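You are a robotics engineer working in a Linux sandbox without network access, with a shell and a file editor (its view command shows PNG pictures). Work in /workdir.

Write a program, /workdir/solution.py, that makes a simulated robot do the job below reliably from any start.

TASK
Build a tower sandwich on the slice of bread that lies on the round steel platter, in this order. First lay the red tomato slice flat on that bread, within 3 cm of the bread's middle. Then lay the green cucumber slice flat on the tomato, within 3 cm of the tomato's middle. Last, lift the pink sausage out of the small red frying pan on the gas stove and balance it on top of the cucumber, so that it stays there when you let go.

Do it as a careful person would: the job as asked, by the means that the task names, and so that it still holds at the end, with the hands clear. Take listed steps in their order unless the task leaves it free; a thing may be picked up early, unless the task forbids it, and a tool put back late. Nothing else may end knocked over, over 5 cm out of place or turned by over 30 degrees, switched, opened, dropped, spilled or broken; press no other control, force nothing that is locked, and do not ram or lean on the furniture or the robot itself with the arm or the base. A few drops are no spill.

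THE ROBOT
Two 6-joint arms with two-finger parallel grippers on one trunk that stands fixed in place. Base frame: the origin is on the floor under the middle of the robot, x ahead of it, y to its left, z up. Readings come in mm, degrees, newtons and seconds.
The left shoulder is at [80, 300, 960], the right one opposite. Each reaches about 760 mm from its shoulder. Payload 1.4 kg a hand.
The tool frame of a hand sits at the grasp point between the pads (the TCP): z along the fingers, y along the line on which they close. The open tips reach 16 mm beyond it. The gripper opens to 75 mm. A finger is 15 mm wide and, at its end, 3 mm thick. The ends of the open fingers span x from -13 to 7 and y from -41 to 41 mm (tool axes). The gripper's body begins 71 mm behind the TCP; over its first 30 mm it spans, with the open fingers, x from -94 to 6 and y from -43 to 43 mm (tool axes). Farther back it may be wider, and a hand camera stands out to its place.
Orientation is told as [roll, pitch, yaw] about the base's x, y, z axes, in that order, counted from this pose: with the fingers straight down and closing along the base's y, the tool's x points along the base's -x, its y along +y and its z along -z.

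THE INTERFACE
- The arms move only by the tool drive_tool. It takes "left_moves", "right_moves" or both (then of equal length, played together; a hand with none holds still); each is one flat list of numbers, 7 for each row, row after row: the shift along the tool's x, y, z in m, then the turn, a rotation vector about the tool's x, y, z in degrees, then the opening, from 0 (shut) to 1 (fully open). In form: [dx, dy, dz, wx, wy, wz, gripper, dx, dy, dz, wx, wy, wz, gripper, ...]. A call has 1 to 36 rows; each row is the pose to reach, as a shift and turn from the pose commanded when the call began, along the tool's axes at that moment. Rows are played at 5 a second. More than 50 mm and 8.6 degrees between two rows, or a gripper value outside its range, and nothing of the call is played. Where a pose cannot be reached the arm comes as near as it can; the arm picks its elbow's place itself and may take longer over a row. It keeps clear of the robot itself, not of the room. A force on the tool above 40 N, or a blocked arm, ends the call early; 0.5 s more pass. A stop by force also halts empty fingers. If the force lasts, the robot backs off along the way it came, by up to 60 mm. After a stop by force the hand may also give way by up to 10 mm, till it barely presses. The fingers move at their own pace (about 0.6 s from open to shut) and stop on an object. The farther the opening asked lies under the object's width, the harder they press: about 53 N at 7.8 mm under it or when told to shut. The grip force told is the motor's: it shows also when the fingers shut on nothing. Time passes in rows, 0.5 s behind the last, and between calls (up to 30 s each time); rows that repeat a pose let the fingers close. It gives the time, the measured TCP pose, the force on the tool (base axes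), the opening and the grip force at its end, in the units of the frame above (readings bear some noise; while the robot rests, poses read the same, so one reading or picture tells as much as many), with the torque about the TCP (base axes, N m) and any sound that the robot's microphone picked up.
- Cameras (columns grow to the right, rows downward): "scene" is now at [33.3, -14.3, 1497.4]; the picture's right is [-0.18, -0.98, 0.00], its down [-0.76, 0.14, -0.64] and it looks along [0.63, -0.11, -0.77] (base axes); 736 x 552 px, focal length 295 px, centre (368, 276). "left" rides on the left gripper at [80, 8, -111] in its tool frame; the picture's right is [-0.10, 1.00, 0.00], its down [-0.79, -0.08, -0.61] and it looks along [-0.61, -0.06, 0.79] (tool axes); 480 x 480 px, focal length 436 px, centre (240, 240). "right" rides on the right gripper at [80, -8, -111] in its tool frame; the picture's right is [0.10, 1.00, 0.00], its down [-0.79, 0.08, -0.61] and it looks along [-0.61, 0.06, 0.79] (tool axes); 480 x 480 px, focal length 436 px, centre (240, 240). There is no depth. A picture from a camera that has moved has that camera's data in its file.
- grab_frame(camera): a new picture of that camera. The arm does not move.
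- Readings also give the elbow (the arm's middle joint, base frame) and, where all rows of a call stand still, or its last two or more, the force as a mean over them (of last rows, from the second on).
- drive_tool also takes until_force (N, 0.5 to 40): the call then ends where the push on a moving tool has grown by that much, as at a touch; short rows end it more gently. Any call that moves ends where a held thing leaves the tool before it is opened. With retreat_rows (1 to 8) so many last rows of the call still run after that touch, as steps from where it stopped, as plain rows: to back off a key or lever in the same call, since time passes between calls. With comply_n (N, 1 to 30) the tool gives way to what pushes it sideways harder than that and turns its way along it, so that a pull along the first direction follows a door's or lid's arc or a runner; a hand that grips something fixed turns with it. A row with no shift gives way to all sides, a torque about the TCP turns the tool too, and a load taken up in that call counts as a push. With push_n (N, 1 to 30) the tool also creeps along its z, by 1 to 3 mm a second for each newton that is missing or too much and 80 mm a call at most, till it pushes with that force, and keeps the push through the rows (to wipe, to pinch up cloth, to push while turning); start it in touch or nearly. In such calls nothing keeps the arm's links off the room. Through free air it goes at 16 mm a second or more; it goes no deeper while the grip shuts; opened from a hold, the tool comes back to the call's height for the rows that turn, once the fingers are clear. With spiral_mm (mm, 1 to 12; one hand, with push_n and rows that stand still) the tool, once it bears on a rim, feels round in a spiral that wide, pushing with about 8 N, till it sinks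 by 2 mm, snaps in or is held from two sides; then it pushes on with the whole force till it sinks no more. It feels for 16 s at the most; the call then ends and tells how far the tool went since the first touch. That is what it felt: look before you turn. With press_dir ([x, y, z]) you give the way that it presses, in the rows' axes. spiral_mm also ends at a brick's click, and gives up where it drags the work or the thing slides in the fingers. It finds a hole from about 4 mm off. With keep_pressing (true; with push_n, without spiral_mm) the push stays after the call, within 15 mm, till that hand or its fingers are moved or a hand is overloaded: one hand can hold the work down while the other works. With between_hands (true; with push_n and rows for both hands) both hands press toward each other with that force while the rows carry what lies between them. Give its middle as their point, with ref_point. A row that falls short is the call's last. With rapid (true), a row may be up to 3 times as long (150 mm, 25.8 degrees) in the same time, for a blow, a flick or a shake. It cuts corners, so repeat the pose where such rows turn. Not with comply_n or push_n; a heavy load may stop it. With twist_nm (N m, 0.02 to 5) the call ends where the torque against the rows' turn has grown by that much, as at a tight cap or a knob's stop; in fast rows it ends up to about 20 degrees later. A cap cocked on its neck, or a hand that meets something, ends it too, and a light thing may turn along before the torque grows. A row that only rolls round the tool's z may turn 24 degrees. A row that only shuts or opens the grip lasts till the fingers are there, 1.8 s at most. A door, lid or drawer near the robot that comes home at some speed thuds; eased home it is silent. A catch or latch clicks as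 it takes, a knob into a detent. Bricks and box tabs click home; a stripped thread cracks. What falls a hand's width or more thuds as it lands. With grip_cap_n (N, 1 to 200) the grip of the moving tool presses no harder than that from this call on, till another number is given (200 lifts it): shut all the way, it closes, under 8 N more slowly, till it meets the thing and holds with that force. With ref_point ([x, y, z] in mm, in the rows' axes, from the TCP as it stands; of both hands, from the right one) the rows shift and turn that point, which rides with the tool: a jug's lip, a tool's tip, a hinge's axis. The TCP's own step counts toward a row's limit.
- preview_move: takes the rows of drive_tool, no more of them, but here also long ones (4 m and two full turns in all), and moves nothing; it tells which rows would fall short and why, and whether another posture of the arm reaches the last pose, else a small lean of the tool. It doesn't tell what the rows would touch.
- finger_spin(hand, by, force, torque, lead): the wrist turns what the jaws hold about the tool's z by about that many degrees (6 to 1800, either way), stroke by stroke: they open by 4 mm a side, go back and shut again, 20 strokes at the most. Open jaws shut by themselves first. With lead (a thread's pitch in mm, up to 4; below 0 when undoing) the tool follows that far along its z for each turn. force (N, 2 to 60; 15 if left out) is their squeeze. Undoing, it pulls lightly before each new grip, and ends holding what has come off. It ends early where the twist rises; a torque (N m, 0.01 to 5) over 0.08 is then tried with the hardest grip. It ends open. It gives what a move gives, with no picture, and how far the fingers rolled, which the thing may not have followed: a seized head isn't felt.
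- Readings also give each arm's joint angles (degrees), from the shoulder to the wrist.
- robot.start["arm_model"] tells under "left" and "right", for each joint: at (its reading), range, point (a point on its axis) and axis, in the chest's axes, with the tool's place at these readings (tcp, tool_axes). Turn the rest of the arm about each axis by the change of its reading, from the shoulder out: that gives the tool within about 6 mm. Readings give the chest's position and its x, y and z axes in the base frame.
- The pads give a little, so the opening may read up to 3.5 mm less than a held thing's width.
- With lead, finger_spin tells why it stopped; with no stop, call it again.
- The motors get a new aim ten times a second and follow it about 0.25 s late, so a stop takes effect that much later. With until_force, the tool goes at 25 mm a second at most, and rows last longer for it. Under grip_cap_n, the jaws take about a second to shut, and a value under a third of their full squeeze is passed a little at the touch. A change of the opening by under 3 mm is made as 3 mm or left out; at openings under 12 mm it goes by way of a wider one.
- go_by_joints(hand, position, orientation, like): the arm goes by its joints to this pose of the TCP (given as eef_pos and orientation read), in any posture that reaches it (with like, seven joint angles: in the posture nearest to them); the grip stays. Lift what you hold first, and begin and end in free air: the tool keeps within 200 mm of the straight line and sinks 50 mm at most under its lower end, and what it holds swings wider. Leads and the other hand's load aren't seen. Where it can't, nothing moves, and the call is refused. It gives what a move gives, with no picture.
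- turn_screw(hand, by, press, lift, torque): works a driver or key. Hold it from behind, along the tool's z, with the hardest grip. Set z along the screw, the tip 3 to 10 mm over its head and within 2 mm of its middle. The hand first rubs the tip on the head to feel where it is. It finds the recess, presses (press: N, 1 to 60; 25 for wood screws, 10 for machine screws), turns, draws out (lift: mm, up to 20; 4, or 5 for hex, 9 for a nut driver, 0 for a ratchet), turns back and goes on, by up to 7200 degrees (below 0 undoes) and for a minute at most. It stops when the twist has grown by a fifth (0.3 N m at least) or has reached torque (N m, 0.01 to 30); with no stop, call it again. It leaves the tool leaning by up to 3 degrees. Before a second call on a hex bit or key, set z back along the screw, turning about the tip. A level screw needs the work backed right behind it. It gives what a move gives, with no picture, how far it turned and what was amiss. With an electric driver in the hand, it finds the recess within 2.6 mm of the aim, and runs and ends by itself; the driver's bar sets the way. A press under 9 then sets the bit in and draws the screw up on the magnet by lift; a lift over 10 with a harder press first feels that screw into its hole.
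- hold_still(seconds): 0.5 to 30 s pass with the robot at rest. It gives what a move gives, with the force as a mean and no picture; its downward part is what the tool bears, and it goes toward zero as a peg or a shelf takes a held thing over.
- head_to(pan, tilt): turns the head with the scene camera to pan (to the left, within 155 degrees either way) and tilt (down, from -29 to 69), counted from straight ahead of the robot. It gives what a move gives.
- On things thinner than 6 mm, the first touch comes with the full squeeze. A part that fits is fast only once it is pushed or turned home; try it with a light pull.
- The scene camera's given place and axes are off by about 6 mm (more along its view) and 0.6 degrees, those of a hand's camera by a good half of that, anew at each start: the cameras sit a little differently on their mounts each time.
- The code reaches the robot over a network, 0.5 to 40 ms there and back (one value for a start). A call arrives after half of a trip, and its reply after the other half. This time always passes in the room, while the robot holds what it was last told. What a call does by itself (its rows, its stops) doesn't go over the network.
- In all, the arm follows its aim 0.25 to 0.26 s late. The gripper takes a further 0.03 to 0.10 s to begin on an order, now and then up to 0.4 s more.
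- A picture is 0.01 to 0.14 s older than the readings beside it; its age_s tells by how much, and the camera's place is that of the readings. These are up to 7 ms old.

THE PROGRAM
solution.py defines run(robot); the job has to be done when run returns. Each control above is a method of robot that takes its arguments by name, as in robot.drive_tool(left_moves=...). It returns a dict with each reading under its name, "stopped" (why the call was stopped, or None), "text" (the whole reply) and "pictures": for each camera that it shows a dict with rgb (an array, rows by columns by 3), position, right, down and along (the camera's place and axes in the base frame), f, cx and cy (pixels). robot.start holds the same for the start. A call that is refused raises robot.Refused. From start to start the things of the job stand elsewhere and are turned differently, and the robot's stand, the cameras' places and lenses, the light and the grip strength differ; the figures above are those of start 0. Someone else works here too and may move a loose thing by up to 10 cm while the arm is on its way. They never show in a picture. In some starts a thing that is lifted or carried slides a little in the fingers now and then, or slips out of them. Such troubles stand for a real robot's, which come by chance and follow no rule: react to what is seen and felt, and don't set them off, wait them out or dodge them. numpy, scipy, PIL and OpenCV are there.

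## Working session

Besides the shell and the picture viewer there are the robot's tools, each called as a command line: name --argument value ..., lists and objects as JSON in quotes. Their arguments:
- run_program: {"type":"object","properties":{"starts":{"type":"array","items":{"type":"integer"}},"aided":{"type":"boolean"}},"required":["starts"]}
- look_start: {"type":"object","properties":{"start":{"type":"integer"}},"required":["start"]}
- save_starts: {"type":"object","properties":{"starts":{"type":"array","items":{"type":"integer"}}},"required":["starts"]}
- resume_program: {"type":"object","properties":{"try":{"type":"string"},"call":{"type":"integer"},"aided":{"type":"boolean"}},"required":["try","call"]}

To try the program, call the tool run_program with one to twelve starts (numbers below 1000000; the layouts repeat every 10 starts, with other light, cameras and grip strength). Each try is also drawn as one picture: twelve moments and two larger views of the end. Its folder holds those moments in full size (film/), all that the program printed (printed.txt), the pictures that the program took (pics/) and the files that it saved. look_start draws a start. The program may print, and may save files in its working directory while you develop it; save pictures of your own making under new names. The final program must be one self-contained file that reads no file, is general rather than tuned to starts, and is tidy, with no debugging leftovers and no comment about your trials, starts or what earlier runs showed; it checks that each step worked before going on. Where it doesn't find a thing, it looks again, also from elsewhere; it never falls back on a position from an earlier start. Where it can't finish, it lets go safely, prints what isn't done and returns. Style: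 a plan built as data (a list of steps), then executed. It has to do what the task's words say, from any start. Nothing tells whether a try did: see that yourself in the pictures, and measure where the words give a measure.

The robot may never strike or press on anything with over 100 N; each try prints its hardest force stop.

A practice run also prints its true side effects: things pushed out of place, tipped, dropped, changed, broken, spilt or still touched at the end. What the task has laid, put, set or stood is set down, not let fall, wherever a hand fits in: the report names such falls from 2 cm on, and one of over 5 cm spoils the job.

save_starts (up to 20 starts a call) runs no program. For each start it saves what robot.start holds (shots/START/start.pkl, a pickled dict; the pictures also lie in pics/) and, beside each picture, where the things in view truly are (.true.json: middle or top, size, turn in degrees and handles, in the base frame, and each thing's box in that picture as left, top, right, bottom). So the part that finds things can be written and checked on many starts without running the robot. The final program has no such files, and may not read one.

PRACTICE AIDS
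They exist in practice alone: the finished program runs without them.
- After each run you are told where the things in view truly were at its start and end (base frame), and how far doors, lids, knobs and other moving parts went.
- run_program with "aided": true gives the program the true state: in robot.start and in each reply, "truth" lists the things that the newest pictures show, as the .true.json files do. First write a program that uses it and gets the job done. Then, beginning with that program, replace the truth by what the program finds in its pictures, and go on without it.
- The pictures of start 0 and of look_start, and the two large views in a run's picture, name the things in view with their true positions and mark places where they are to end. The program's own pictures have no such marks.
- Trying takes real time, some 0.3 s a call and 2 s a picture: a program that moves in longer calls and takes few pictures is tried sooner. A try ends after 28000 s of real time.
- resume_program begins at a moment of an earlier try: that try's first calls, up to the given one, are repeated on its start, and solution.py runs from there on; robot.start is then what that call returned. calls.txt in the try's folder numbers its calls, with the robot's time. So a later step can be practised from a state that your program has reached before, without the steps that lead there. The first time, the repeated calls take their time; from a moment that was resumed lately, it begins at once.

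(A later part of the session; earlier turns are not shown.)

```bash
cd /workdir/dev; ls; wc -l p*.py harness.py; cat p1_things.py p2_vision.py
```

```text
a1.py
base.py
build.sh
cal.py
cal2.py
cal3.py
col.py
data.py
e1.py
e2.py
e3.py
e4.py
e5.py
e6.py
harness.py
k1.py
k2.py
lag.py
m1.py
m2.py
m3.py
m4.py
m5.py
mk5.sh
old1
p1_things.py
p2_vision.py
p3_arm.py
p4_kitchen.py
p5_cook.py
pics.py
res.py
sheet.py
show.py
t_fit.py
t_plan.py
t_scene.py
t_size.py
tr.py
v1.py
v2.py
  127 p1_things.py
  198 p2_vision.py
  194 p3_arm.py
  129 p4_kitchen.py
  441 p5_cook.py
   17 pics.py
   55 harness.py
 1161 total
"""Builds a tower sandwich: tomato on the bread, cucumber on the tomato, sausage on the cucumber.

The head camera tells roughly where things are, the hand camera guides the last centimetres, and
heights are found by touch. Lengths are in mm, angles in degrees, places in the base frame.
A hand pose is the array [x, y, z, yaw, tilt, lean]: with the last three at zero the fingers point
down; tilt swings them ahead, lean lifts one finger above the other.
"""
from contextlib import suppress
from dataclasses import dataclass, replace

import cv2
import numpy as np
from scipy.optimize import least_squares
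from scipy.spatial.transform import Rotation

UP = np.array([0.0, 0.0, 1.0])


# ---------------------------------------------------------------- the things and the plan

@dataclass(frozen=True)
class Kind:
    """A thing's colour and shape: a flat core of half sides `core`, grown by `radius`.

    `pinch` is the opening at which the fingers hold it firmly without harming it.
    """
    name: str
    hue: tuple
    saturation: float
    radius: float
    height: float
    core: tuple = (0.0, 0.0)
    pinch: float = 0.0
    rolls: bool = False
    pale: bool = False

    @property
    def width(self):
        return 2 * (self.radius + self.core[1])

    @property
    def half_length(self):
        return self.radius + self.core[0]

    def surface(self):
        """Points on the thing's outside, about its middle."""
        rings = [(1.0, -1.0), (1.0, 1.0)]
        if self.rolls:
            rings = [(np.cos(a), np.sin(a)) for a in np.linspace(-1.5, 1.5, 11)]
        around = heading(np.arange(4, 360, 8))
        return np.vstack([around * self.radius * spread + np.sign(around) * [*self.core, 0]
                          + UP * rise * self.height / 2 for spread, rise in rings])


BREAD = Kind("bread", (31, 66), 0.08, 24.0, 2.0, core=(31.0, 31.0), pale=True)
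TOMATO = Kind("tomato slice", (0, 13), 0.27, 27.8, 8.0, pinch=48.0)
CUCUMBER = Kind("cucumber slice", (58, 150), 0.11, 20.0, 6.0, pinch=39.0)
SAUSAGE = Kind("sausage", (10.5, 25), 0.2, 9.5, 19.0, core=(30.5, 0.0), pinch=12.5, rolls=True)
JUG = Kind("jug", (-15, 4), 0.25, 32.0, 85.0)
FOOD = (BREAD, TOMATO, CUCUMBER, SAUSAGE)


@dataclass(frozen=True)
class Step:
    """Lay `thing` on `base`, with its middle at most `tolerance` from the middle of the base."""
    thing: Kind
    base: Kind
    tolerance: float


PLAN = [
    Step(TOMATO, BREAD, 22.0),
    Step(CUCUMBER, TOMATO, 16.0),
    Step(SAUSAGE, CUCUMBER, 19.0),
]

# Nominal sizes of the kitchenware; they give first guesses and room to keep, no more.
WORKTOP = 800.0
BOARD_TOP, BREAD_TOP = WORKTOP + 14, WORKTOP + 30
PLATTER_RIM, PLATTER_RADIUS = WORKTOP + 37, 112.0
STOVE_TOP, GRILL_TOP, BACK_ROW_TOP = WORKTOP + 70, WORKTOP + 150, WORKTOP + 330
PAN_FLOOR, PAN_RIM, PAN_RADIUS = WORKTOP + 93, WORKTOP + 130, 95.0
HANDLE_HEIGHT, HANDLE_END = WORKTOP + 137, 245.0
JUG_TOP, JUG_RADIUS = WORKTOP + 200, 60.0

GRIP_FORCE = 4.0
LOOKING_GAP, RELEASE_GAP = 14.0, 5.0
MOST_TRIES = 12


class Trouble(Exception):
    """A part of a step did not work; the step may be tried again."""


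def lying_on(kind):
    """The kinds that the plan lays over this one."""
    return [step.thing for index, step in enumerate(PLAN) if kind in [earlier.base for earlier in PLAN[:index + 1]]]


def stack_height(kind):
    """Height of the top of this kind in the finished sandwich."""
    return BREAD_TOP + sum(layer.height for layer in FOOD[1:FOOD.index(kind) + 1])


def heading(yaw):
    """Level unit vector(s) of the given yaw."""
    angle = np.radians(yaw)
    return np.stack([np.cos(angle), np.sin(angle), np.zeros_like(angle)], axis=-1)


def bearing(vector):
    return np.degrees(np.arctan2(vector[..., 1], vector[..., 0]))


def wrap(angle, period=360):
    return (angle + period / 2) % period - period / 2


def apart(a, b):
    """Level distance of two places."""
    return float(np.hypot(a[0] - b[0], a[1] - b[1]))


def grid(*axes):
    """Every combination of the given values, as one flat array for each axis."""
    return [values.ravel() for values in np.meshgrid(*axes)]


# ---------------------------------------------------------------- seeing

SLANT, FRINGE = 3.0, 0.4


@dataclass
class Sighting:
    """Where a thing was seen; `spread` is the covariance of its middle as the camera sees it."""
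    kind: Kind
    middle: np.ndarray
    yaw: float = 0.0
    match: float = 1.0
    spread: np.ndarray = None
    normal: np.ndarray = None

    @property
    def top(self):
        return self.middle[2] + self.kind.height / 2

    @property
    def foot(self):
        return self.middle[2] - self.kind.height / 2


class View:
    """A white-balanced picture with its camera. `hidden` marks pixels that may hide a thing."""
    DIRECTIONS = heading(np.arange(0, 360, 10))[:, :2].T

    def __init__(self, picture):
        self.origin = np.array(picture["position"], float)
        self.axes = np.array([picture["right"], picture["down"], picture["along"]], float)
        self.focal = picture["f"]
        self.centre = np.array([picture["cx"], picture["cy"]]) - 0.5
        rgb = cv2.GaussianBlur(picture["rgb"].astype(np.float32), (0, 0), 0.7)
        self.grey = rgb.mean(axis=2)
        self.washed_out = rgb.min(axis=2) > 232
        hsv = cv2.cvtColor(rgb / self.colour_cast(rgb) / 255, cv2.COLOR_RGB2HSV)
        self.hue, self.saturation, self.value = wrap(hsv[..., 0]), hsv[..., 1], hsv[..., 2]
        self.hidden = np.ones(self.grey.shape, np.uint8)
        self.hidden[1:-1, 1:-1] = 0

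    @staticmethod
    def colour_cast(rgb):
        """The colour that the many grey surfaces have in this picture."""
        pixels = rgb[::3, ::3].reshape(-1, 3)
        pixels = pixels[(pixels.min(axis=1) > 45) & (pixels.max(axis=1) < 245)]
        tints = pixels / pixels.mean(axis=1, keepdims=True)
        cast = np.ones(3, np.float32)
        for tolerance in (0.13, 0.08, 0.05):
            near = np.abs(tints - cast).max(axis=1) < tolerance
            if near.sum() > 50:
                cast = np.median(tints[near], axis=0)
        return cast

    def project(self, points):
        local = (points - self.origin) @ self.axes.T
        return self.centre + self.focal * local[..., :2] / np.maximum(local[..., 2:], 1.0)

    def ray(self, pixel):
        return np.append((pixel - self.centre) / self.focal, 1.0) @ self.axes

    def sample(self, image, points):
        u, v = np.moveaxis(np.rint(self.project(points)).astype(int), -1, 0)
        return image[np.clip(v, 0, image.shape[0] - 1), np.clip(u, 0, image.shape[1] - 1)]

    def shadow_of(self, points):
        """Mask of the pixels that the convex hull of these points covers."""
        mask = np.zeros_like(self.hidden)
        corners = np.clip(np.rint(self.project(points)), -5000, 5000).astype(np.int32)
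        return cv2.fillConvexPoly(mask, cv2.convexHull(corners), 1)

    def coloured(self, kind, scale):
        """Mask of the kind's colour, rid of fringes; `scale` is in pixels per mm."""
        mask = ((self.hue > kind.hue[0]) & (self.hue < kind.hue[1]) & ~self.washed_out
                & (self.saturation * np.minimum(2 * self.value, 1) > kind.saturation))
        fringe = np.clip(1.2 * scale, 1, 3)
        if kind.pale:
            mask = (mask & (self.value > 0.45)) | (self.grey > 225)
            fringe = 6 * scale
        brush = cv2.getStructuringElement(cv2.MORPH_ELLIPSE, (2 * int(fringe) + 1,) * 2)
        return cv2.morphologyEx(mask.astype(np.uint8), cv2.MORPH_OPEN, brush)

    def find(self, kind, guess, slack, within, cover=(), least=0.5):
        """Things of this kind at most `within` from `guess`, the best match first.

        `slack` tells how sure the guess is, sideways and in height. Kinds in `cover` may hide
        a part of the thing. At least the share `least` of its outline has to match.
        """
        scale = self.focal / np.linalg.norm(guess - self.origin)
        mask = self.coloured(kind, scale)
        hidden = self.hidden.copy()
        for other in cover:
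            hidden |= self.coloured(other, scale) & (1 - mask)
        hidden = cv2.dilate(hidden, np.ones((2 * int(1.5 * scale) + 3,) * 2, np.uint8))
        count, labels, stats, _ = cv2.connectedComponentsWithStats(mask)
        sizes = stats[:, cv2.CC_STAT_AREA] / (kind.width * kind.half_length * scale ** 2)
        blobs = [labels == k for k in range(1, count) if 0.04 < sizes[k] < 12]
        zone = self.shadow_of(guess + kind.surface() * 1.5) > 0
        parts = [blob for blob in blobs if (blob & zone).sum() > 0.5 * blob.sum()]
        if len(parts) > 1:
            blobs.append(np.any(parts, axis=0))
        found = [self.fit(kind, blob, hidden, guess, slack) for blob in blobs]
        found = [seen for seen in found
                 if seen and seen.match >= least and apart(seen.middle, guess) <= within]
        return sorted(found, key=lambda seen: -seen.match)

    def fit(self, kind, blob, hidden, guess, slack):
        """Places the kind's shape so that it reaches as far as the blob in every direction.

        Besides place and yaw, a small slant of the thing and a fringe round the blob are fitted.
        """
        pixels = np.argwhere(blob)[:, ::-1]
        extent = pixels @ self.DIRECTIONS
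        outermost = pixels[extent.argmax(axis=0)]
        visible = hidden[outermost[:, 1], outermost[:, 0]] == 0
        if visible.mean() < 0.3:
            return None
        reach = extent.max(axis=0)[visible] + 0.3
        size = np.ptp(extent, axis=0).max()
        noise = 0.45 + 0.008 * size
        surface = kind.surface()
        expected = np.array([*guess, 0, 0, 0, 0])
        leeway = np.array([slack[0] / 3, slack[0] / 3, slack[1] / 3, np.inf, SLANT, SLANT, FRINGE])

        def turn(state):
            return Rotation.from_euler("zxy", state[3:6], degrees=True)

        def shape(state):
            return state[:3] + turn(state).apply(surface)

        def misfit(state):
            outline = (self.project(shape(state)) @ self.DIRECTIONS[:, visible]).max(axis=0)
            return (outline + state[6] - reach) / noise

        def residuals(state):
            gaps = misfit(state)
            return np.append(np.sign(gaps) * np.sqrt(np.log1p(gaps ** 2)), (state - expected) / leeway)

        ray = self.ray((pixels.min(axis=0) + pixels.max(axis=0)) / 2)
        depths = [2 * kind.half_length * self.focal / size, (guess - self.origin) @ self.axes[2]]
        if ray[2] * (guess[2] - self.origin[2]) > 0:
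            depths.append((guess[2] - self.origin[2]) / ray[2])
        yaws = np.arange(0, 180, 15) if kind.core[0] else [0]
        starts = [np.array([*self.origin + depth * ray, yaw, 0, 0, 0]) for depth in depths for yaw in yaws]
        start = min(starts, key=lambda state: np.sum(residuals(state) ** 2))
        state = start + least_squares(lambda change: residuals(start + change), 0 * start, max_nfev=40).x
        open_to_view = self.shadow_of(shape(state)) > hidden
        if not open_to_view.any() or (blob | self.washed_out)[open_to_view].mean() < 0.35:
            return None
        match = np.sum(np.abs(misfit(state)) < 2.2) / max(visible.sum(), 0.65 * len(visible))
        doubt = 0.04 * (state[:3] - self.origin)
        spread = (np.outer(doubt, doubt) + np.eye(3) * (0.025 * kind.half_length) ** 2) / max(match, 0.1) ** 4
        return Sighting(kind, state[:3], state[3], match, spread, turn(state).apply(UP))

    def find_rim(self, near, height, radius, within):
        """Middle and contrast of the level circle with the clearest edge all the way round."""
        steps = np.arange(-within, within + 1, 4.0)
        middles = np.array([[near[0] + x, near[1] + y, height] for x in steps for y in steps
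                            if np.hypot(x, y) <= within])
        around = heading(np.arange(0, 360, 6))
        rings = np.array([self.sample(self.grey, middles[:, None] + (radius + offset) * around)
                          for offset in (-5, -2.5, 0, 2.5, 5)])
        contrast = np.quantile(np.ptp(rings, axis=0) / rings.max(axis=0).clip(20), 0.2, axis=1)
        return middles[contrast.argmax()], contrast.max()

    def find_handle(self, pan):
        """Yaw of the red handle that leaves this pan, and the share of it that is red."""
        yaws = np.arange(0, 360, 1.0)
        along = np.linspace(PAN_RADIUS + 30, HANDLE_END - 10, 14)[:, None]
        points = [pan[0], pan[1], HANDLE_HEIGHT] + along * heading(yaws)[:, None]
        red = (self.hue > -20) & (self.hue < 5) & (self.saturation > 0.45)
        share = self.sample(red, points).mean(axis=1)
        best = share >= 0.9 * share.max()
        return bearing(heading(yaws[best]).mean(axis=0)), share.max()



class Gauge:
    """Joins what the cameras tell of the hand position at which the load rests on its base.

    Each reading compares the two things within one picture, so that the errors of that camera's
    own place drop out. A camera's newest reading replaces its last.
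    """

    def __init__(self, guess):
        self.readings = {"guess": (guess, np.diag([40.0, 40.0, 8.0]) ** 2)}

    def note(self, camera, hand, held, base):
        way = base.middle - held.middle + UP * (base.kind.height + held.kind.height) / 2
        spread = held.spread + base.spread + np.eye(3) * (0.06 * np.linalg.norm(way)) ** 2
        self.readings[camera] = hand[:3] + way, spread

    def position(self):
        places, spreads = map(np.array, zip(*self.readings.values()))
        weights = np.linalg.inv(spreads)
        return np.linalg.solve(weights.sum(axis=0), np.einsum("nij,nj->i", weights, places))
```

```bash
cd /workdir/dev; cat p3_arm.py p4_kitchen.py
```

```text
# ---------------------------------------------------------------- the arms

FINGERS_DOWN = np.diag([-1.0, 1.0, -1.0])
FULL_OPENING = 75.0
HAND_CAMERA = np.array([80.0, 0.0, -111.0])


def make_poses(places, yaw, tilt, lean):
    angles = np.stack(np.broadcast_arrays(yaw, tilt, lean), axis=-1)
    return np.concatenate(np.broadcast_arrays(places, angles), axis=-1).astype(float)


def tool_axes(poses):
    """The tool's axes, as columns, at the given pose(s)."""
    angles = poses[..., [3, 5, 4]] * [1, 1, -1]
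    return Rotation.from_euler("ZXY", angles, degrees=True).as_matrix() @ FINGERS_DOWN


def on_hand(poses, points):
    """Where these tool-frame points are at the given pose(s)."""
    return poses[..., None, :3] + points @ np.swapaxes(tool_axes(poses), -1, -2)


def shifted(poses, shift):
    return np.concatenate([poses[..., :3] + shift, poses[..., 3:]], axis=-1)


def raised(poses, rise, back=0.0):
    """Poses lifted in the plane of the pads; a tilted hand draws back by the share `back`."""
    yaw, tilt, lean = np.moveaxis(poses[..., 3:, None], -2, 0)
    way = (UP + np.tan(np.radians(lean)) * heading(yaw[..., 0] - 90)
           - back * np.sin(np.radians(tilt)) * heading(yaw[..., 0]))
    return shifted(poses, rise * way)


def finger_corners(opening, side):
    """Tool-frame corners of one finger: its tip's two first, then those of its root."""
    inner = opening / 2
    return np.array([[7, inner + 2, 16], [-8, inner + 2, 16], [6, inner + 27, -60], [-90, inner + 27, -60],
                     [6, inner, -60], [-90, inner, -60]]) * [1, side, 1]


def hand_shape(opening):
    """Balls (x, y, z, radius in the tool frame) that outline the right hand and its camera."""
    edges = [((0, -4, -140, 8), (87, -9, -120, 8)), ((-44, 0, -125, 35), (-44, 0, -195, 45))]
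    for side in (-1, 1):
        front, rear, front_root, rear_root = np.c_[finger_corners(opening, side)[:4], np.zeros(4)]
        edges += [(front, front_root), (rear, rear_root), (front_root, rear_root),
                  (front_root, (6, 43 * side, -100, 0)), (rear_root, (-94, 43 * side, -100, 0)),
                  ((2, 39 * side, -97, 4), (2, 0, -97, 4))]
    return np.vstack([np.linspace(a, b, 7) for a, b in edges] + [(87, -9, -120, 19)])


class Linkage:
    """The arm's joints, to tell which poses it reaches."""
    JOINTS = [0, 1, 3, 4, 5, 6]
    ELBOW = 2

    def __init__(self, start, side):
        model = start["arm_model"][side]
        chest, axes = np.array(start["chest position"]), np.array(start["chest axes"])
        self.rest, self.limits, pivots, hinges = (np.array(model[key])[self.JOINTS]
                                                  for key in ("at", "range", "point", "axis"))
        self.pivots = chest + pivots @ axes
        self.hinges = hinges @ axes / np.linalg.norm(hinges, axis=1, keepdims=True)
        self.tcp = chest + np.array(model["tcp"]) @ axes
        self.tool = Rotation.from_matrix((np.array(model["tool_axes"]) @ axes).T).as_matrix()
        self.base = self.pivots[0] * [1, 1, 0]

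    def forward(self, angles):
        """The TCP, the tool's axes and the Jacobian for each row of joint angles."""
        turn, shift = np.tile(np.eye(3), (len(angles), 1, 1)), np.zeros((len(angles), 3))
        pivots, hinges = [], []
        for pivot, hinge, change in zip(self.pivots, self.hinges, np.radians(angles - self.rest).T):
            pivots.append(turn @ pivot + shift)
            hinges.append(turn @ hinge)
            turn = turn @ Rotation.from_rotvec(change[:, None] * hinge).as_matrix()
            shift = pivots[-1] - turn @ pivot
        tcp = turn @ self.tcp + shift
        jacobian = np.concatenate([np.cross(hinges, tcp - np.array(pivots)), 200 * np.array(hinges)], axis=2)
        return tcp, turn @ self.tool, jacobian.transpose(1, 2, 0)

    def reaches(self, poses, spare):
        """Which poses are reached with `spare` degrees left in each joint and a bent elbow."""
        low, high = self.limits[:, 0] + spare, self.limits[:, 1] - spare
        low[self.ELBOW] = 22 + 3 * spare
        angles = np.tile(self.rest, (len(poses), 1))
        angles[:, 0] += self.hinges[0, 2] * (bearing(poses[:, :3] - self.base) - bearing(self.tcp - self.base))
        wanted = tool_axes(poses)
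        for _ in range(16):
            tcp, tool, jacobian = self.forward(angles)
            twist = Rotation.from_matrix(wanted @ tool.transpose(0, 2, 1)).as_rotvec()
            error = np.c_[poses[:, :3] - tcp, 200 * twist]
            transposed = jacobian.transpose(0, 2, 1)
            step = np.linalg.solve(transposed @ jacobian + 100 * np.eye(6), transposed @ error[..., None])[..., 0]
            step /= np.maximum(1, 2.5 * np.abs(step).max(axis=1, keepdims=True))
            angles = np.clip(angles + np.degrees(step), low, high)
        return np.linalg.norm(error, axis=1) < 1


class Arm:
    """Drives one arm. `aim` is the pose last commanded, `pose` the one last measured."""

    def __init__(self, robot, side):
        self.robot, self.side = robot, side
        self.linkage = Linkage(robot.start, side)
        self.base = self.linkage.base
        self.read(robot.start)
        self.aim, self.opening = self.pose, FULL_OPENING

    def read(self, reply):
        turn = Rotation.from_euler("xyz", reply[f"{self.side}_orientation"], degrees=True)
        yaw, lean, pitch = turn.as_euler("ZXY", degrees=True)
        self.pose = np.array([*reply[f"{self.side}_eef_pos"], yaw, -pitch, lean])
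        self.width, self.squeeze = reply[f"{self.side}_width"], reply[f"{self.side}_gripper_force"]

    def azimuth(self, places):
        return bearing(places[..., :3] - self.base)

    def drive(self, *path, stride=30.0, rest=0, **options):
        """Moves the aim through these poses, and rests there for `rest` rows."""
        poses = [self.aim]
        for pose in path:
            change = np.abs(pose - poses[-1])
            rows = max(np.linalg.norm(change[:3]) / stride, change[3:].sum() / 8, 1)
            poses += list(np.linspace(poses[-1], pose, int(np.ceil(rows)) + 1)[1:])
        poses = np.array(poses[1:] + poses[-1:] * rest)
        for batch in np.array_split(poses, int(np.ceil(len(poses) / 36))):
            axes = tool_axes(self.aim)
            rows = np.c_[(batch[:, :3] - self.aim[:3]) @ axes / 1000,
                         Rotation.from_matrix(axes.T @ tool_axes(batch)).as_rotvec(degrees=True),
                         np.full(len(batch), self.opening / FULL_OPENING)]
            reply = self.robot.drive_tool(**{f"{self.side}_moves": rows.ravel().tolist()}, **options)
            self.read(reply)
            self.aim = batch[-1]
            if reply["stopped"] or "out of reach" in reply["text"]:
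                self.aim = self.pose
            if reply["stopped"]:
                raise Trouble(reply["stopped"].split(";")[0])

    def set_opening(self, opening, rest=2):
        self.opening = float(np.clip(opening, 0, FULL_OPENING))
        self.drive(self.aim, rest=rest, grip_cap_n=GRIP_FORCE)

    def pinch(self, kind):
        """Closes the fingers on a thing, no farther than it takes to hold it; tells if they do."""
        self.set_opening(kind.width + 4)
        for opening in (kind.pinch, kind.pinch - 3):
            self.set_opening(opening, rest=4)
            if self.squeeze > 1.8:
                return self.width < kind.width + 5
        return False

    def descend(self, pose, beyond=0.0):
        """Lowers the hand in small steps to this pose, or up to `beyond` past it, till it is stopped.

        Returns how far the aim then lies under what stopped the hand, or 0 if nothing did. The
        farther the arm is stretched, the more the hand sticks and slips even in free air.
        """
        if self.pose[2] > pose[2] + 19:
            self.drive(self.aim + raised(pose, 16) - self.pose)
        lowest, stickiness = pose[2] - beyond, 3.5 + apart(pose, self.base) / 110
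        lags = []
        while self.pose[2] > lowest + 0.7 and len(lags) < 30:
            drift = raised(pose, self.pose[2] - pose[2]) - self.pose
            steering = 0.6 if self.pose[2] > pose[2] + 5 or not beyond else 0.2
            step = np.clip(self.pose[2] - lowest, 1.5, 3.0)
            self.drive(raised(self.aim + steering * drift * [1, 1, 0, 0, 0, 0], -step))
            lags.append(self.pose[2] - self.aim[2])
            if lags[-1] - min(lags[-5:]) > stickiness:
                return lags[-1] - min(lags[-5:])
        return 0.0

    def touch_down(self, pose):
        """Sets the fingertips lightly on the hard surface near this pose."""
        press = self.descend(pose, beyond=24)
        if not press:
            raise Trouble("the fingers met nothing where they should have touched down")
        self.drive(raised(self.aim, press + 1))

    def ease_down(self, pose):
        """Lowers the hand to this pose in free air; it backs off if it meets anything."""
        press = self.descend(pose)
        if press:
            self.drive(raised(self.aim, press + 4))

    def drawn_in(self, azimuth, tilt=0.0):
        """Pose(s) near the arm's foot and high above the worktop."""
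        return make_poses(self.base + 235 * heading(azimuth) + UP * 1020, azimuth, tilt, 0.0)

    def swing(self, azimuth, tilt=0.0):
        """Turns the drawn-in arm to this azimuth."""
        self.drive(*self.drawn_in(np.linspace(self.azimuth(self.aim), azimuth, 10)[1:], tilt), rest=1)

# ---------------------------------------------------------------- the room to move in

@dataclass
class Obstacle:
    """All that lies within `radius` of a level line, or of a ring round it, between two heights."""
    start: np.ndarray
    end: np.ndarray
    top: float
    radius: float = 0.0
    ring: float = 0.0
    bottom: float = 0.0

    def distance(self, points):
        line, offset = (self.end - self.start)[:2], points[..., :2] - self.start[:2]
        along = np.clip(offset @ line / max(line @ line, 1), 0, 1)
        beside = np.abs(np.linalg.norm(offset - along[..., None] * line, axis=-1) - self.ring) - self.radius
        above = np.maximum(points[..., 2] - self.top, self.bottom - points[..., 2])
        return np.hypot(beside.clip(0), above.clip(0)) + np.maximum(beside, above).clip(max=0)


class Kitchen:
    """What has been seen where, and how much room it leaves the arm."""

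    def __init__(self, base):
        self.base = base
        self.things = {}
        self.misses = []
        self.platter = self.pan = self.stove = self.lookout = None
        self.handle_yaw = 180.0

    def in_pan(self, place):
        return self.pan is not None and apart(place, self.pan) < PAN_RADIUS

    def on_stove(self, place):
        return self.stove is not None and place[0] > self.stove[0] - 138 and -330 < place[1] - self.stove[1] < 150

    def on_platter(self, place):
        return self.platter is not None and apart(place, self.platter) < PLATTER_RADIUS

    def note(self, seen):
        """Takes a new sighting of a known thing. The pan is seen with the same error as what lies in it."""
        last = self.things[seen.kind].middle
        if self.in_pan(last) and apart(seen.middle, last) < 45:
            self.pan = np.append((self.pan + seen.middle - last)[:2], seen.foot + PAN_RIM - PAN_FLOOR)
        self.things[seen.kind] = seen

    def candidates(self, view, kind, foot, height_slack, **options):
        """Sightings on the worktop before the arm; those that came to nothing before come last."""
        guess = self.base + [380, 0, foot + kind.height / 2]
        found = view.find(kind, guess, (np.inf, height_slack), 480, **options)
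        return sorted((seen for seen in found if seen.middle[0] > self.base[0] + 90), key=lambda seen: -seen.match
                      + 0.25 * sum(kind is missed.kind and apart(seen.middle, missed.middle) < 25
                                   for missed in self.misses))

    def recognise(self, view, kind, height_slack):
        """Finds a thing anywhere in the view, and notes the platter or pan that it lies on."""
        if kind is BREAD:
            slices = [(seen, *view.find_rim(seen.middle, PLATTER_RIM, PLATTER_RADIUS, 40))
                      for seen in self.candidates(view, kind, BREAD_TOP - kind.height, height_slack)]
            seen, platter, contrast = max(slices, key=lambda entry: entry[2], default=(None, None, 0))
            if contrast < 0.1:
                return None
            self.platter = platter
            return seen
        if kind is SAUSAGE:
            for seen in self.candidates(view, kind, PAN_FLOOR, height_slack):
                pan, contrast = view.find_rim(seen.middle, PAN_RIM, PAN_RADIUS, 64)
                handle_yaw, redness = view.find_handle(pan)
                if contrast > 0.15 and redness > 0.6:
                    self.pan, self.handle_yaw = pan, handle_yaw
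                    self.stove = pan if self.stove is None else self.stove
                    return seen
            if self.pan is None:
                return None
        found = self.candidates(view, kind, BOARD_TOP - 7, height_slack, cover=lying_on(kind),
                                least=0.3 if kind is JUG else 0.6)
        return self.settled(view, found[0]) if found else None

    def settled(self, view, seen):
        """Slides a sighting along its line of sight onto the first raised support that this meets."""
        ray = seen.middle - view.origin
        for foot, holds in ((PAN_FLOOR, self.in_pan), (STOVE_TOP, self.on_stove), (BREAD_TOP, self.on_platter)):
            place = view.origin + ray * (foot + seen.kind.height / 2 - view.origin[2]) / ray[2]
            if seen.kind is not JUG and holds(place):
                return replace(seen, middle=place)
        return seen

    def obstacles(self, ignoring):
        """The arms' own feet, the watching hand, the kitchenware, and the food but for `ignoring`."""
        platter, pan, found = self.platter, self.pan, []
        for foot in (self.base, self.base * [1, -1, 1]):
            found += [Obstacle(foot, foot, 1010, 70), Obstacle(foot + [0, -60, 0], foot + [0, 60, 0], 865, 112)]
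        if self.lookout is not None:
            tip, wrist = on_hand(self.lookout, np.array([[0, 0, 0], [0, 0, -260]]))
            found.append(Obstacle(tip, wrist, np.inf, 60, bottom=tip[2] - 35))
        if platter is not None:
            found.append(Obstacle(platter, platter, PLATTER_RIM, ring=PLATTER_RADIUS))
        if pan is not None:
            found.append(Obstacle(pan, pan, pan[2], 3, ring=PAN_RADIUS - 3))
            for start, rise in ((PAN_RADIUS + 10, 4), (PAN_RADIUS + 55, 13), (PAN_RADIUS + 80, 21)):
                ends = pan + np.outer([start, HANDLE_END], heading(self.handle_yaw))
                found.append(Obstacle(*ends, pan[2] + rise, 12, bottom=pan[2] - 20))
            for start, end, top in (((-138, 150), (-138, -330), STOVE_TOP), ((-123, 154), (-123, 700), GRILL_TOP),
                                    ((-123, 154), (200, 154), GRILL_TOP), ((-50, 165), (-50, 700), BACK_ROW_TOP),
                                    ((-123, -330), (-123, -800), BACK_ROW_TOP)):
                found.append(Obstacle(self.stove[:2] + start, self.stove[:2] + end, top))
            found.append(Obstacle(self.stove + [20, 0, 0], self.stove + [20, -200, 0], STOVE_TOP, 145))
        for kind, seen in self.things.items():
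            if kind is JUG:
                found.append(Obstacle(seen.middle, seen.middle, JUG_TOP, JUG_RADIUS))
            elif kind not in ignoring:
                half = (kind.core[0] - kind.core[1]) * heading(seen.yaw)
                radius = kind.radius + 1.2 * kind.core[1]
                found.append(Obstacle(seen.middle - half, seen.middle + half, seen.top, radius))
        return found

    def clearance(self, poses, balls, ignoring=(), floor=WORKTOP):
        """The least room round these tool-frame balls at each pose."""
        points = on_hand(poses, balls[:, :3])
        gaps = [obstacle.distance(points) for obstacle in self.obstacles(ignoring)] + [points[..., 2] - floor]
        return (np.min(gaps, axis=0) - balls[:, 3]).min(axis=-1)

    def in_sight(self, cameras, seen):
        """Whether no kitchenware stands between each camera and the ends of the thing."""
        ends = seen.middle + np.outer([-1, 1], seen.kind.half_length * heading(seen.yaw))
        lines = np.linspace(ends, cameras[:, None], 30)[2:]
        return np.min([obstacle.distance(lines) for obstacle in self.obstacles(FOOD)], axis=(0, 1, 3)) > 5
```

```bash
cd /workdir/dev; cat p5_cook.py
```

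```text
# ---------------------------------------------------------------- planning the hand's poses

def pinch_point(tilt):
    """The spot between the fingertips, in the tool frame, that belongs over a thing's middle."""
    return np.stack(np.broadcast_arrays(np.minimum(tilt / 6, 6.0), 0.0, 16.0), axis=-1)


def opening_for(kind):
    return min(kind.width + 28, FULL_OPENING)


def hovering(poses, kind):
    """Poses from which the thing is seen between the fingers, and from which they go down."""
    return raised(poses, 28 + kind.height, back=0.6)


def lowest_tip(poses, opening):
    """Height of the lowest corner of the fingertips."""
    tips = np.vstack([finger_corners(opening, side)[:2] for side in (-1, 1)])
    return on_hand(poses, tips)[..., 2].min(axis=-1)


def on_surface(place, height, yaw, tilt, lean, opening):
    """Poses with the pinch point over this place and the lower fingertip at this height."""
    poses = make_poses(place, yaw, tilt, lean)
    poses = shifted(poses, -(tool_axes(poses) @ pinch_point(poses[:, 4])[..., None])[..., 0])
    return raised(poses, height - lowest_tip(poses, opening)[:, None])


def looking_at(place, yaw, tilt, lean, slant, distance):
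    """Poses whose camera has this place `distance` away, `slant` degrees off the fingers' direction."""
    sight = HAND_CAMERA + distance[:, None] * heading(slant + 90)[..., [0, 2, 1]]
    poses = make_poses(place, yaw, tilt, lean)
    return shifted(poses, -(tool_axes(poses) @ sight[..., None])[..., 0])


class Planner:
    """Chooses poses and paths that the arm reaches and that keep clear of the kitchen."""

    def __init__(self, arm, kitchen):
        self.arm, self.kitchen = arm, kitchen

    def ranked(self, poses, cost, kind, opening, foot):
        """Indices of the workable poses for a thing that rests at the height `foot`, the best first."""
        kitchen, shape = self.kitchen, hand_shape(opening)
        room = np.minimum(kitchen.clearance(poses, shape, FOOD, floor=0),
                          kitchen.clearance(poses, shape[shape[:, 3] > 0], FOOD, floor=BOARD_TOP))
        indices = np.flatnonzero(room > 4)
        beneath = [other for other, seen in kitchen.things.items() if other is kind or seen.top < foot + 5]
        cost = cost + 2 * (18 - np.minimum(room, kitchen.clearance(poses, shape, beneath, floor=0))).clip(0)
        if len(indices):
            both = np.vstack([poses[indices], hovering(poses[indices], kind)])
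            easy, possible = (self.arm.linkage.reaches(both, spare).reshape(2, -1).all(axis=0) for spare in (6, 2))
            cost[indices] += 25 * ~easy
            indices = indices[possible]
        return indices[np.argsort(cost[indices])]

    def grip(self, seen, goal, shunned=(), like=None):
        """A pose for taking the thing, such that the hand can lay it at `goal` as it lay.

        It is turned other than the grips in `shunned` where it can be, and much as `like` if given.
        """
        kind, natural = seen.kind, self.arm.azimuth(seen.middle)
        yaws, tilts, leans, shorts = natural + np.arange(-90, 91, 10), np.arange(0, 46, 3), [0], [0]
        if kind.rolls:
            yaws = natural + wrap(seen.yaw - natural, 180) + np.array([-180, 0, 180])
            yaws = yaws[np.abs(yaws - natural) < 110]
            tilts, leans, shorts = np.arange(0, 61, 3), np.arange(-24, 25, 4), [0, 7, 14, 21]
        if like is not None:
            yaws, tilts, leans = [like[3]], like[4] + np.array([0, -3, 3]), [like[5]]
        yaw, tilt, lean, short = grid(yaws, tilts, leans, shorts)
        poses = on_surface(seen.middle - short[:, None] * heading(yaw), seen.foot, yaw, tilt, lean, opening_for(kind))
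        cost = tilt + 1.2 * np.abs(lean) + 0.12 * np.abs(yaw - natural) + 0.06 * short ** 2
        if like is not None:
            cost += 3 * np.abs(tilt - like[4])
        for earlier in shunned:
            cost += 30 * (np.abs(wrap(yaw - earlier[3], 180)) < 35)
        hopeless = set()
        for pose in poses[self.ranked(poses, cost, kind, opening_for(kind), seen.foot)]:
            if tuple(pose[4:]) not in hopeless:
                with suppress(Trouble):
                    self.lay(kind, goal + 25 * heading(self.arm.azimuth(goal)), pose)
                    return pose
                hopeless.add(tuple(pose[4:]))
        raise Trouble(f"the hand has no way to take the {kind.name} where it lies")

    def lay(self, kind, goal, grip, leeway=0):
        """A pose for setting a thing down on `goal`, tilted at most `leeway` more than its `grip`."""
        turn, extra = grid(np.arange(-72, 73, 6), np.arange(0, leeway + 1, 3))
        poses = on_surface(goal, goal[2], self.arm.azimuth(goal) + turn, grip[4] + extra, grip[5], kind.width)
        order = self.ranked(poses, 0.4 * np.abs(turn) + 10 * extra, kind, kind.width + 20, goal[2])
        if not len(order):
            raise Trouble(f"the hand has no way to lay the {kind.name} down")
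        return poses[order[0]]

    def viewpoint(self, seen, yaw, balls):
        """A pose, turned by about this yaw, from which the hand camera sees the thing well."""
        turn, tilt, slant, distance = grid([-40, -20, 0, 20, 40], np.arange(0, 46, 5), [17, 22, 27],
                                           np.arange(210, 400, 30))
        poses = looking_at(seen.middle, yaw + turn, tilt, 0.0, slant, distance)
        cameras = on_hand(poses, HAND_CAMERA[None])[:, 0]
        outline = (seen.middle - cameras)[:, None] + seen.kind.half_length * heading(np.arange(0, 360, 45))
        outline = outline @ tool_axes(poses)
        fit = ((np.degrees(np.arctan2(-outline[..., 0], outline[..., 2])).min(axis=1) > 11.5)
               & (tilt + slant < 62) & (self.kitchen.clearance(poses, balls) > 18)
               & self.kitchen.in_sight(cameras, seen))
        if fit.any():
            fit[fit] = self.arm.linkage.reaches(poses[fit], 4)
        if not fit.any():
            raise Trouble(f"the hand camera has no view of the {seen.kind.name}")
        cost = distance + 3 * np.abs(tilt - 8) + 2 * np.abs(turn) - 2 * slant
        return poses[fit][cost[fit].argmin()]

    def side_view(self, place):
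        """A pose from which the left hand's camera sees this place from low down on its left."""
        yaw, distance = grid([-65, -75, -55, -85], np.array([320, 300, 345]))
        poses = looking_at(place, yaw, 41.0, 0.0, 21.0, distance)
        fit = self.arm.linkage.reaches(poses, 3) & (self.kitchen.clearance(poses, hand_shape(FULL_OPENING)) > 20)
        if not fit.any():
            raise Trouble("the left hand has no view of the sandwich")
        return poses[fit][0]

    def path(self, goal, balls):
        """A low way round the arm's foot to this pose, rising over whatever stands between."""
        arm, start = self.arm, self.arm.pose
        count = int(max(np.linalg.norm(goal[:3] - start[:3]) / 20, np.abs(goal[3:] - start[3:]).sum() / 6)) + 3
        share = np.linspace(0, 1, count)
        poses = np.linspace(start, goal, count)
        outward = heading(np.linspace(arm.azimuth(start), arm.azimuth(goal), count))
        radius = np.linspace(apart(start, arm.base), apart(goal, arm.base), count)
        ends = self.kitchen.clearance(np.array([start, goal]), balls) - 2
        margin = np.minimum(25, np.minimum(ends[0] + 6 * np.arange(count), ends[1] + 6 * np.arange(count)[::-1]))
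        rises = np.arange(0, 220, 7.0)
        bulge = np.minimum(1, 4 * np.minimum(share, 1 - share))
        slopes = 18 * np.abs(np.subtract.outer(np.arange(count), np.arange(count)))
        options = []
        for pull in (0, 25, 50, 80, 120, 180, -40, -80):
            poses[:, :2] = (arm.base + (radius - pull * bulge)[:, None] * outward)[:, :2]
            lifted = shifted(np.repeat(poses[:, None], len(rises), axis=1), rises[:, None] * UP)
            clear = self.kitchen.clearance(lifted.reshape(-1, 6), balls).reshape(count, -1) >= margin[:, None]
            rise = (rises[clear.argmax(axis=1)] - slopes).max(axis=1)
            path = shifted(poses, rise[:, None] * UP)
            if (self.kitchen.clearance(path, balls) >= margin - 3).all() and arm.linkage.reaches(path[1:-1], 1).all():
                toward_edge = max(0, min(start[0], goal[0]) - 25 - path[:, 0].min())
                options.append((rise.max() + 0.25 * abs(pull) + 2 * toward_edge, path))
                if rise.max() < 15:
                    break
        if not options:
            raise Trouble("the arm has no clear way to its goal")
        return [*min(options, key=lambda option: option[0])[1], goal]


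# ---------------------------------------------------------------- doing the job

@dataclass
class Load:
    """What the hand holds, how it was taken, and where its middle is in the tool frame."""
    kind: Kind
    grip: np.ndarray
    middle: np.ndarray
    width: float

    def seen_at(self, pose):
        """Where the load should be when the hand has this pose."""
        return Sighting(self.kind, on_hand(pose, self.middle[None])[0], pose[3], spread=np.eye(3) * 5.0 ** 2)


class Cook:
    """The right hand does the work; the left one lends its camera for a view from the side."""
    HEAD_POSES = ((-18, 52), (-40, 60), (5, 45))
    SEARCH_AZIMUTHS = (-35, 0, 35)
    PARKED_RIGHT, PARKED_LEFT = -88, 68

    def __init__(self, robot):
        self.robot = robot
        self.arm, self.left_arm = Arm(robot, "right"), Arm(robot, "left")
        self.kitchen = Kitchen(self.arm.base)
        self.planner, self.left_planner = Planner(self.arm, self.kitchen), Planner(self.left_arm, self.kitchen)
        self.things = self.kitchen.things
        self.load = self.watched = None
        self.done = set()
        self.failed_grips = []

    # ---- moving

    def outline(self):
        """Balls round the hand and what it holds."""
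        if self.load is None:
            return hand_shape(self.arm.width)
        kind, grip = self.load.kind, self.load.grip
        surface = Rotation.from_rotvec(UP * np.radians(grip[3])).apply(kind.surface()[::5])
        held = self.load.middle + surface @ tool_axes(grip)
        return np.vstack([hand_shape(self.arm.width), np.c_[held, np.zeros(len(held))]])

    def travel(self, goal):
        offset = self.arm.aim - self.arm.pose
        path = self.planner.path(goal, self.outline())
        shares = np.linspace(1, 0, len(path))
        self.arm.drive(*[pose + share * offset for pose, share in zip(path, shares)][1:], rest=1)
        self.check_load()

    def park(self):
        """Takes the working hand up and out of the head camera's view."""
        arm = self.arm
        if arm.pose[2] < 990 or apart(arm.pose, arm.base) > 300:
            self.travel(arm.drawn_in(np.clip(arm.azimuth(arm.pose), -40, 30)))
        arm.swing(self.PARKED_RIGHT)

    def move_left_hand(self, goal):
        self.kitchen.lookout = self.watched = None
        self.left_arm.drive(*self.left_planner.path(goal, hand_shape(FULL_OPENING))[1:], rest=1)

    def watch(self, place):
        """Has the left hand's camera on this place."""
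        if self.watched is None or apart(self.watched, place) > 45:
            self.kitchen.lookout = None
            self.move_left_hand(self.left_planner.side_view(place))
            self.kitchen.lookout, self.watched = self.left_arm.pose, place

    def check_load(self):
        if self.load and self.arm.squeeze < 0.8:
            raise Trouble(f"the {self.load.kind.name} slipped out of the hand")

    # ---- looking

    def picture(self, camera):
        return View(self.robot.grab_frame(camera=camera)["pictures"][camera])

    def view_from(self, arm):
        view = self.picture(arm.side)
        for side in (-1, 1):
            view.hidden |= view.shadow_of(on_hand(arm.pose, finger_corners(arm.width, side)))
        return view

    def survey(self, step):
        """Finds what the step needs: with the head first, then with the hand from several sides."""
        wanted = [kind for kind in (*FOOD, JUG) if not (self.is_stacked(kind) and kind in self.things)]
        needed = {BREAD, step.thing, step.base}

        def note(view, height_slack):
            for kind in list(wanted):
                seen = self.kitchen.recognise(view, kind, height_slack)
                if seen:
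                    self.things[kind] = seen
                    wanted.remove(kind)
            return not needed.intersection(wanted)

        self.park()
        for pan, tilt in self.HEAD_POSES:
            self.robot.head_to(pan=pan, tilt=tilt)
            if note(self.picture("scene"), 3):
                return
        self.move_left_hand(self.left_arm.drawn_in(self.PARKED_LEFT))
        for azimuth in self.SEARCH_AZIMUTHS:
            self.arm.swing(azimuth, tilt=8.0)
            if note(self.view_from(self.arm), 15):
                return self.park()
        raise Trouble("not found: " + ", ".join(kind.name for kind in needed.intersection(wanted)))

    def is_stacked(self, kind):
        return kind is BREAD or any(step.thing is kind for step in self.done)

    def look_for(self, view, kind, slack, within):
        """The best sighting of a thing near where it was last seen, if there is one."""
        guess = self.things[kind].middle.copy()
        if self.is_stacked(kind):
            guess[2] = stack_height(kind) - kind.height / 2
        return next(iter(view.find(kind, guess, slack, within, lying_on(kind))), None)

    def sight(self, view, kind, slack, within):
        """Looks for a thing with the working hand's camera, and notes where it is now."""
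        seen = self.look_for(view, kind, slack, within)
        if seen:
            self.kitchen.note(seen)
        return seen

    def approach(self, target, yaw, needed):
        """Brings the hand camera near `target`, from one side or another, till it sees the needed kinds."""
        for turn in (0, 25):
            self.travel(self.planner.viewpoint(self.things[target], yaw + turn, self.outline()))
            view = self.view_from(self.arm)
            missing = [kind for kind in needed if not self.sight(view, kind, (60, 15), 130)]
            if not missing:
                return view
        self.lose(missing)

    def lose(self, kinds):
        self.kitchen.misses += [self.things.pop(kind) for kind in kinds]
        self.done -= {step for step in PLAN if step.thing in kinds}
        raise Trouble(f"the {kinds[0].name} is not where it was seen")

    # ---- taking and laying

    def pick_up(self, kind, goal):
        arm = self.arm
        arm.set_opening(opening_for(kind), rest=0)
        self.approach(kind, arm.azimuth(self.things[kind].middle), [kind])
        grip = self.planner.grip(self.things[kind], goal, self.failed_grips)
        self.failed_grips.append(grip)
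        self.travel(hovering(grip, kind))
        seen = self.sight(self.view_from(arm), kind, (15, 10), 30)
        if not seen:
            raise Trouble(f"the {kind.name} is no longer under the hand")
        grip = self.planner.grip(seen, goal, like=grip)
        if self.kitchen.on_platter(grip):
            arm.ease_down(raised(grip, 2))
        else:
            arm.touch_down(grip)
            if grip[5]:
                arm.set_opening(kind.width + 8)
                arm.touch_down(raised(grip, arm.pose[2] - grip[2]))
        if not arm.pinch(kind):
            raise Trouble(f"the fingers did not close on the {kind.name}")
        middle = np.append(seen.middle[:2], lowest_tip(arm.pose, arm.width) + kind.height / 2)
        self.load = Load(kind, arm.pose, (middle - arm.pose[:3]) @ tool_axes(arm.pose) * [1, 0, 1], arm.width)
        del self.things[kind]
        self.failed_grips.clear()
        self.lift(kind)
        self.check_load()

    def lift(self, kind):
        """Rises from a surface to where the hand may travel."""
        low = self.arm.aim
        self.arm.drive(raised(low, 22), raised(hovering(low, kind), 6), stride=10, rest=1)

    def hover_over(self, base):
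        """Brings the load over `base`; returns the hand's turn, a gauge, and the base as seen from the side."""
        arm, load = self.arm, self.load
        for _ in range(3):
            pose = self.planner.lay(load.kind, self.top_of(base), load.grip, leeway=6)
            pose[:2] += (self.things[base].middle - load.seen_at(pose).middle)[:2]
            self.travel(hovering(pose, load.kind))
            gauge, side_view = Gauge(pose[:3]), self.view_from(self.left_arm)
            from_side = self.look_for(side_view, base, (60, 30), 130)
            self.gauge_from_side(gauge, side_view, from_side)
            self.gauge_from_above(gauge, base)
            shift = (gauge.position() - pose[:3]) * [1, 1, 0]
            self.things[base].middle = self.things[base].middle + shift
            if len(gauge.readings) == 3 and np.linalg.norm(shift) < 25:
                break
        if len(gauge.readings) == 1:
            self.lose([base])
        return pose[3:], gauge, from_side

    def gauge_from_side(self, gauge, view, base):
        held = view.find(self.load.kind, self.load.seen_at(self.arm.pose).middle, (60, 40), 60)
        if held and base:
            gauge.note("side", self.arm.pose, held[0], base)

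    def gauge_from_above(self, gauge, base):
        view, expected = self.view_from(self.arm), self.load.seen_at(self.arm.pose)
        held = view.find(self.load.kind, expected.middle, (20, 20), 30) + [expected]
        seen = self.look_for(view, base, (40, 20), 60)
        if seen:
            gauge.note("above", self.arm.pose, held[0], seen)

    def lay_on(self, base):
        """Lines the load up just over the middle of `base`, and lets it go without pressing on anything."""
        turn, gauge, from_side = self.hover_over(base)
        for _ in range(3):
            before = gauge.position()
            self.arm.ease_down(np.append(before + UP * LOOKING_GAP, turn))
            self.gauge_from_side(gauge, self.view_from(self.left_arm), from_side)
            self.gauge_from_above(gauge, base)
            if np.linalg.norm(gauge.position() - before) < 5:
                break
        self.set_down(np.append(gauge.position() + UP * RELEASE_GAP, turn))

    def set_down(self, pose):
        """Lowers the load to this pose, lets go and rises."""
        arm, load = self.arm, self.load
        arm.ease_down(pose)
        self.check_load()
        self.things[load.kind], self.load = load.seen_at(arm.pose), None
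        arm.set_opening(load.kind.width + 6, rest=4)
        arm.set_opening(load.kind.width + 18)
        self.lift(load.kind)

    def inspect(self, step, yaw):
        """Whether the step's thing is seen to lie on its base; earlier steps are checked again."""
        self.arm.set_opening(FULL_OPENING, rest=0)
        view = self.approach(BREAD, yaw, [step.thing, step.base])
        upper, lower = self.things[step.thing], self.things[step.base]
        for earlier in PLAN[PLAN.index(step)::-1]:
            if earlier is not step:
                upper, lower = lower, self.sight(view, earlier.base, (30, 15), 70)
            if upper and lower:
                lies_right = apart(upper.middle, lower.middle) <= earlier.tolerance
                (self.done.add if lies_right else self.done.discard)(earlier)
        return step in self.done

    def top_of(self, kind):
        return np.append(self.things[kind].middle[:2], stack_height(kind))

    def carry_out(self, step):
        self.survey(step)
        goal = self.top_of(step.base)
        self.watch(goal)
        if apart(self.things[step.thing].middle, goal) < 45 and self.inspect(step, self.arm.azimuth(goal)):
            return
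        self.pick_up(step.thing, goal)
        self.lay_on(step.base)
        if not self.inspect(step, self.arm.pose[3]):
            raise Trouble(f"the {step.thing.name} is not in its place on the {step.base.name}")

    def let_go(self):
        """Puts back what the hand still holds, and lifts the open hand off whatever it touches."""
        arm, load = self.arm, self.load
        with suppress(Trouble, self.robot.Refused):
            arm.drive(arm.aim, rest=2)
            self.check_load()
            if load:
                self.travel(hovering(load.grip, load.kind))
                self.set_down(raised(load.grip, RELEASE_GAP))
                return
        self.load = None
        with suppress(Trouble, self.robot.Refused):
            arm.set_opening(max(arm.opening, arm.width + 18))
            room = self.kitchen.clearance(arm.pose[None], self.outline(), floor=BOARD_TOP)[0]
            if room < 15 or self.kitchen.in_pan(arm.pose):
                arm.drive(raised(arm.aim, 30, back=0.45), stride=10)


def run(robot):
    cook = Cook(robot)
    cook.left_arm.swing(cook.PARKED_LEFT)
    for _ in range(MOST_TRIES):
        step = next((step for step in PLAN if step not in cook.done), None)
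        if step is None:
            break
        try:
            cook.carry_out(step)
            print(f"The {step.thing.name} lies on the {step.base.name}.")
        except (Trouble, robot.Refused) as trouble:
            print(f"Trouble with the {step.thing.name}: {trouble}.")
            cook.let_go()
    with suppress(Trouble, robot.Refused):
        cook.park()
    for step in PLAN:
        if step not in cook.done:
            print(f"Not done: the {step.thing.name} does not lie on the {step.base.name}.")
```

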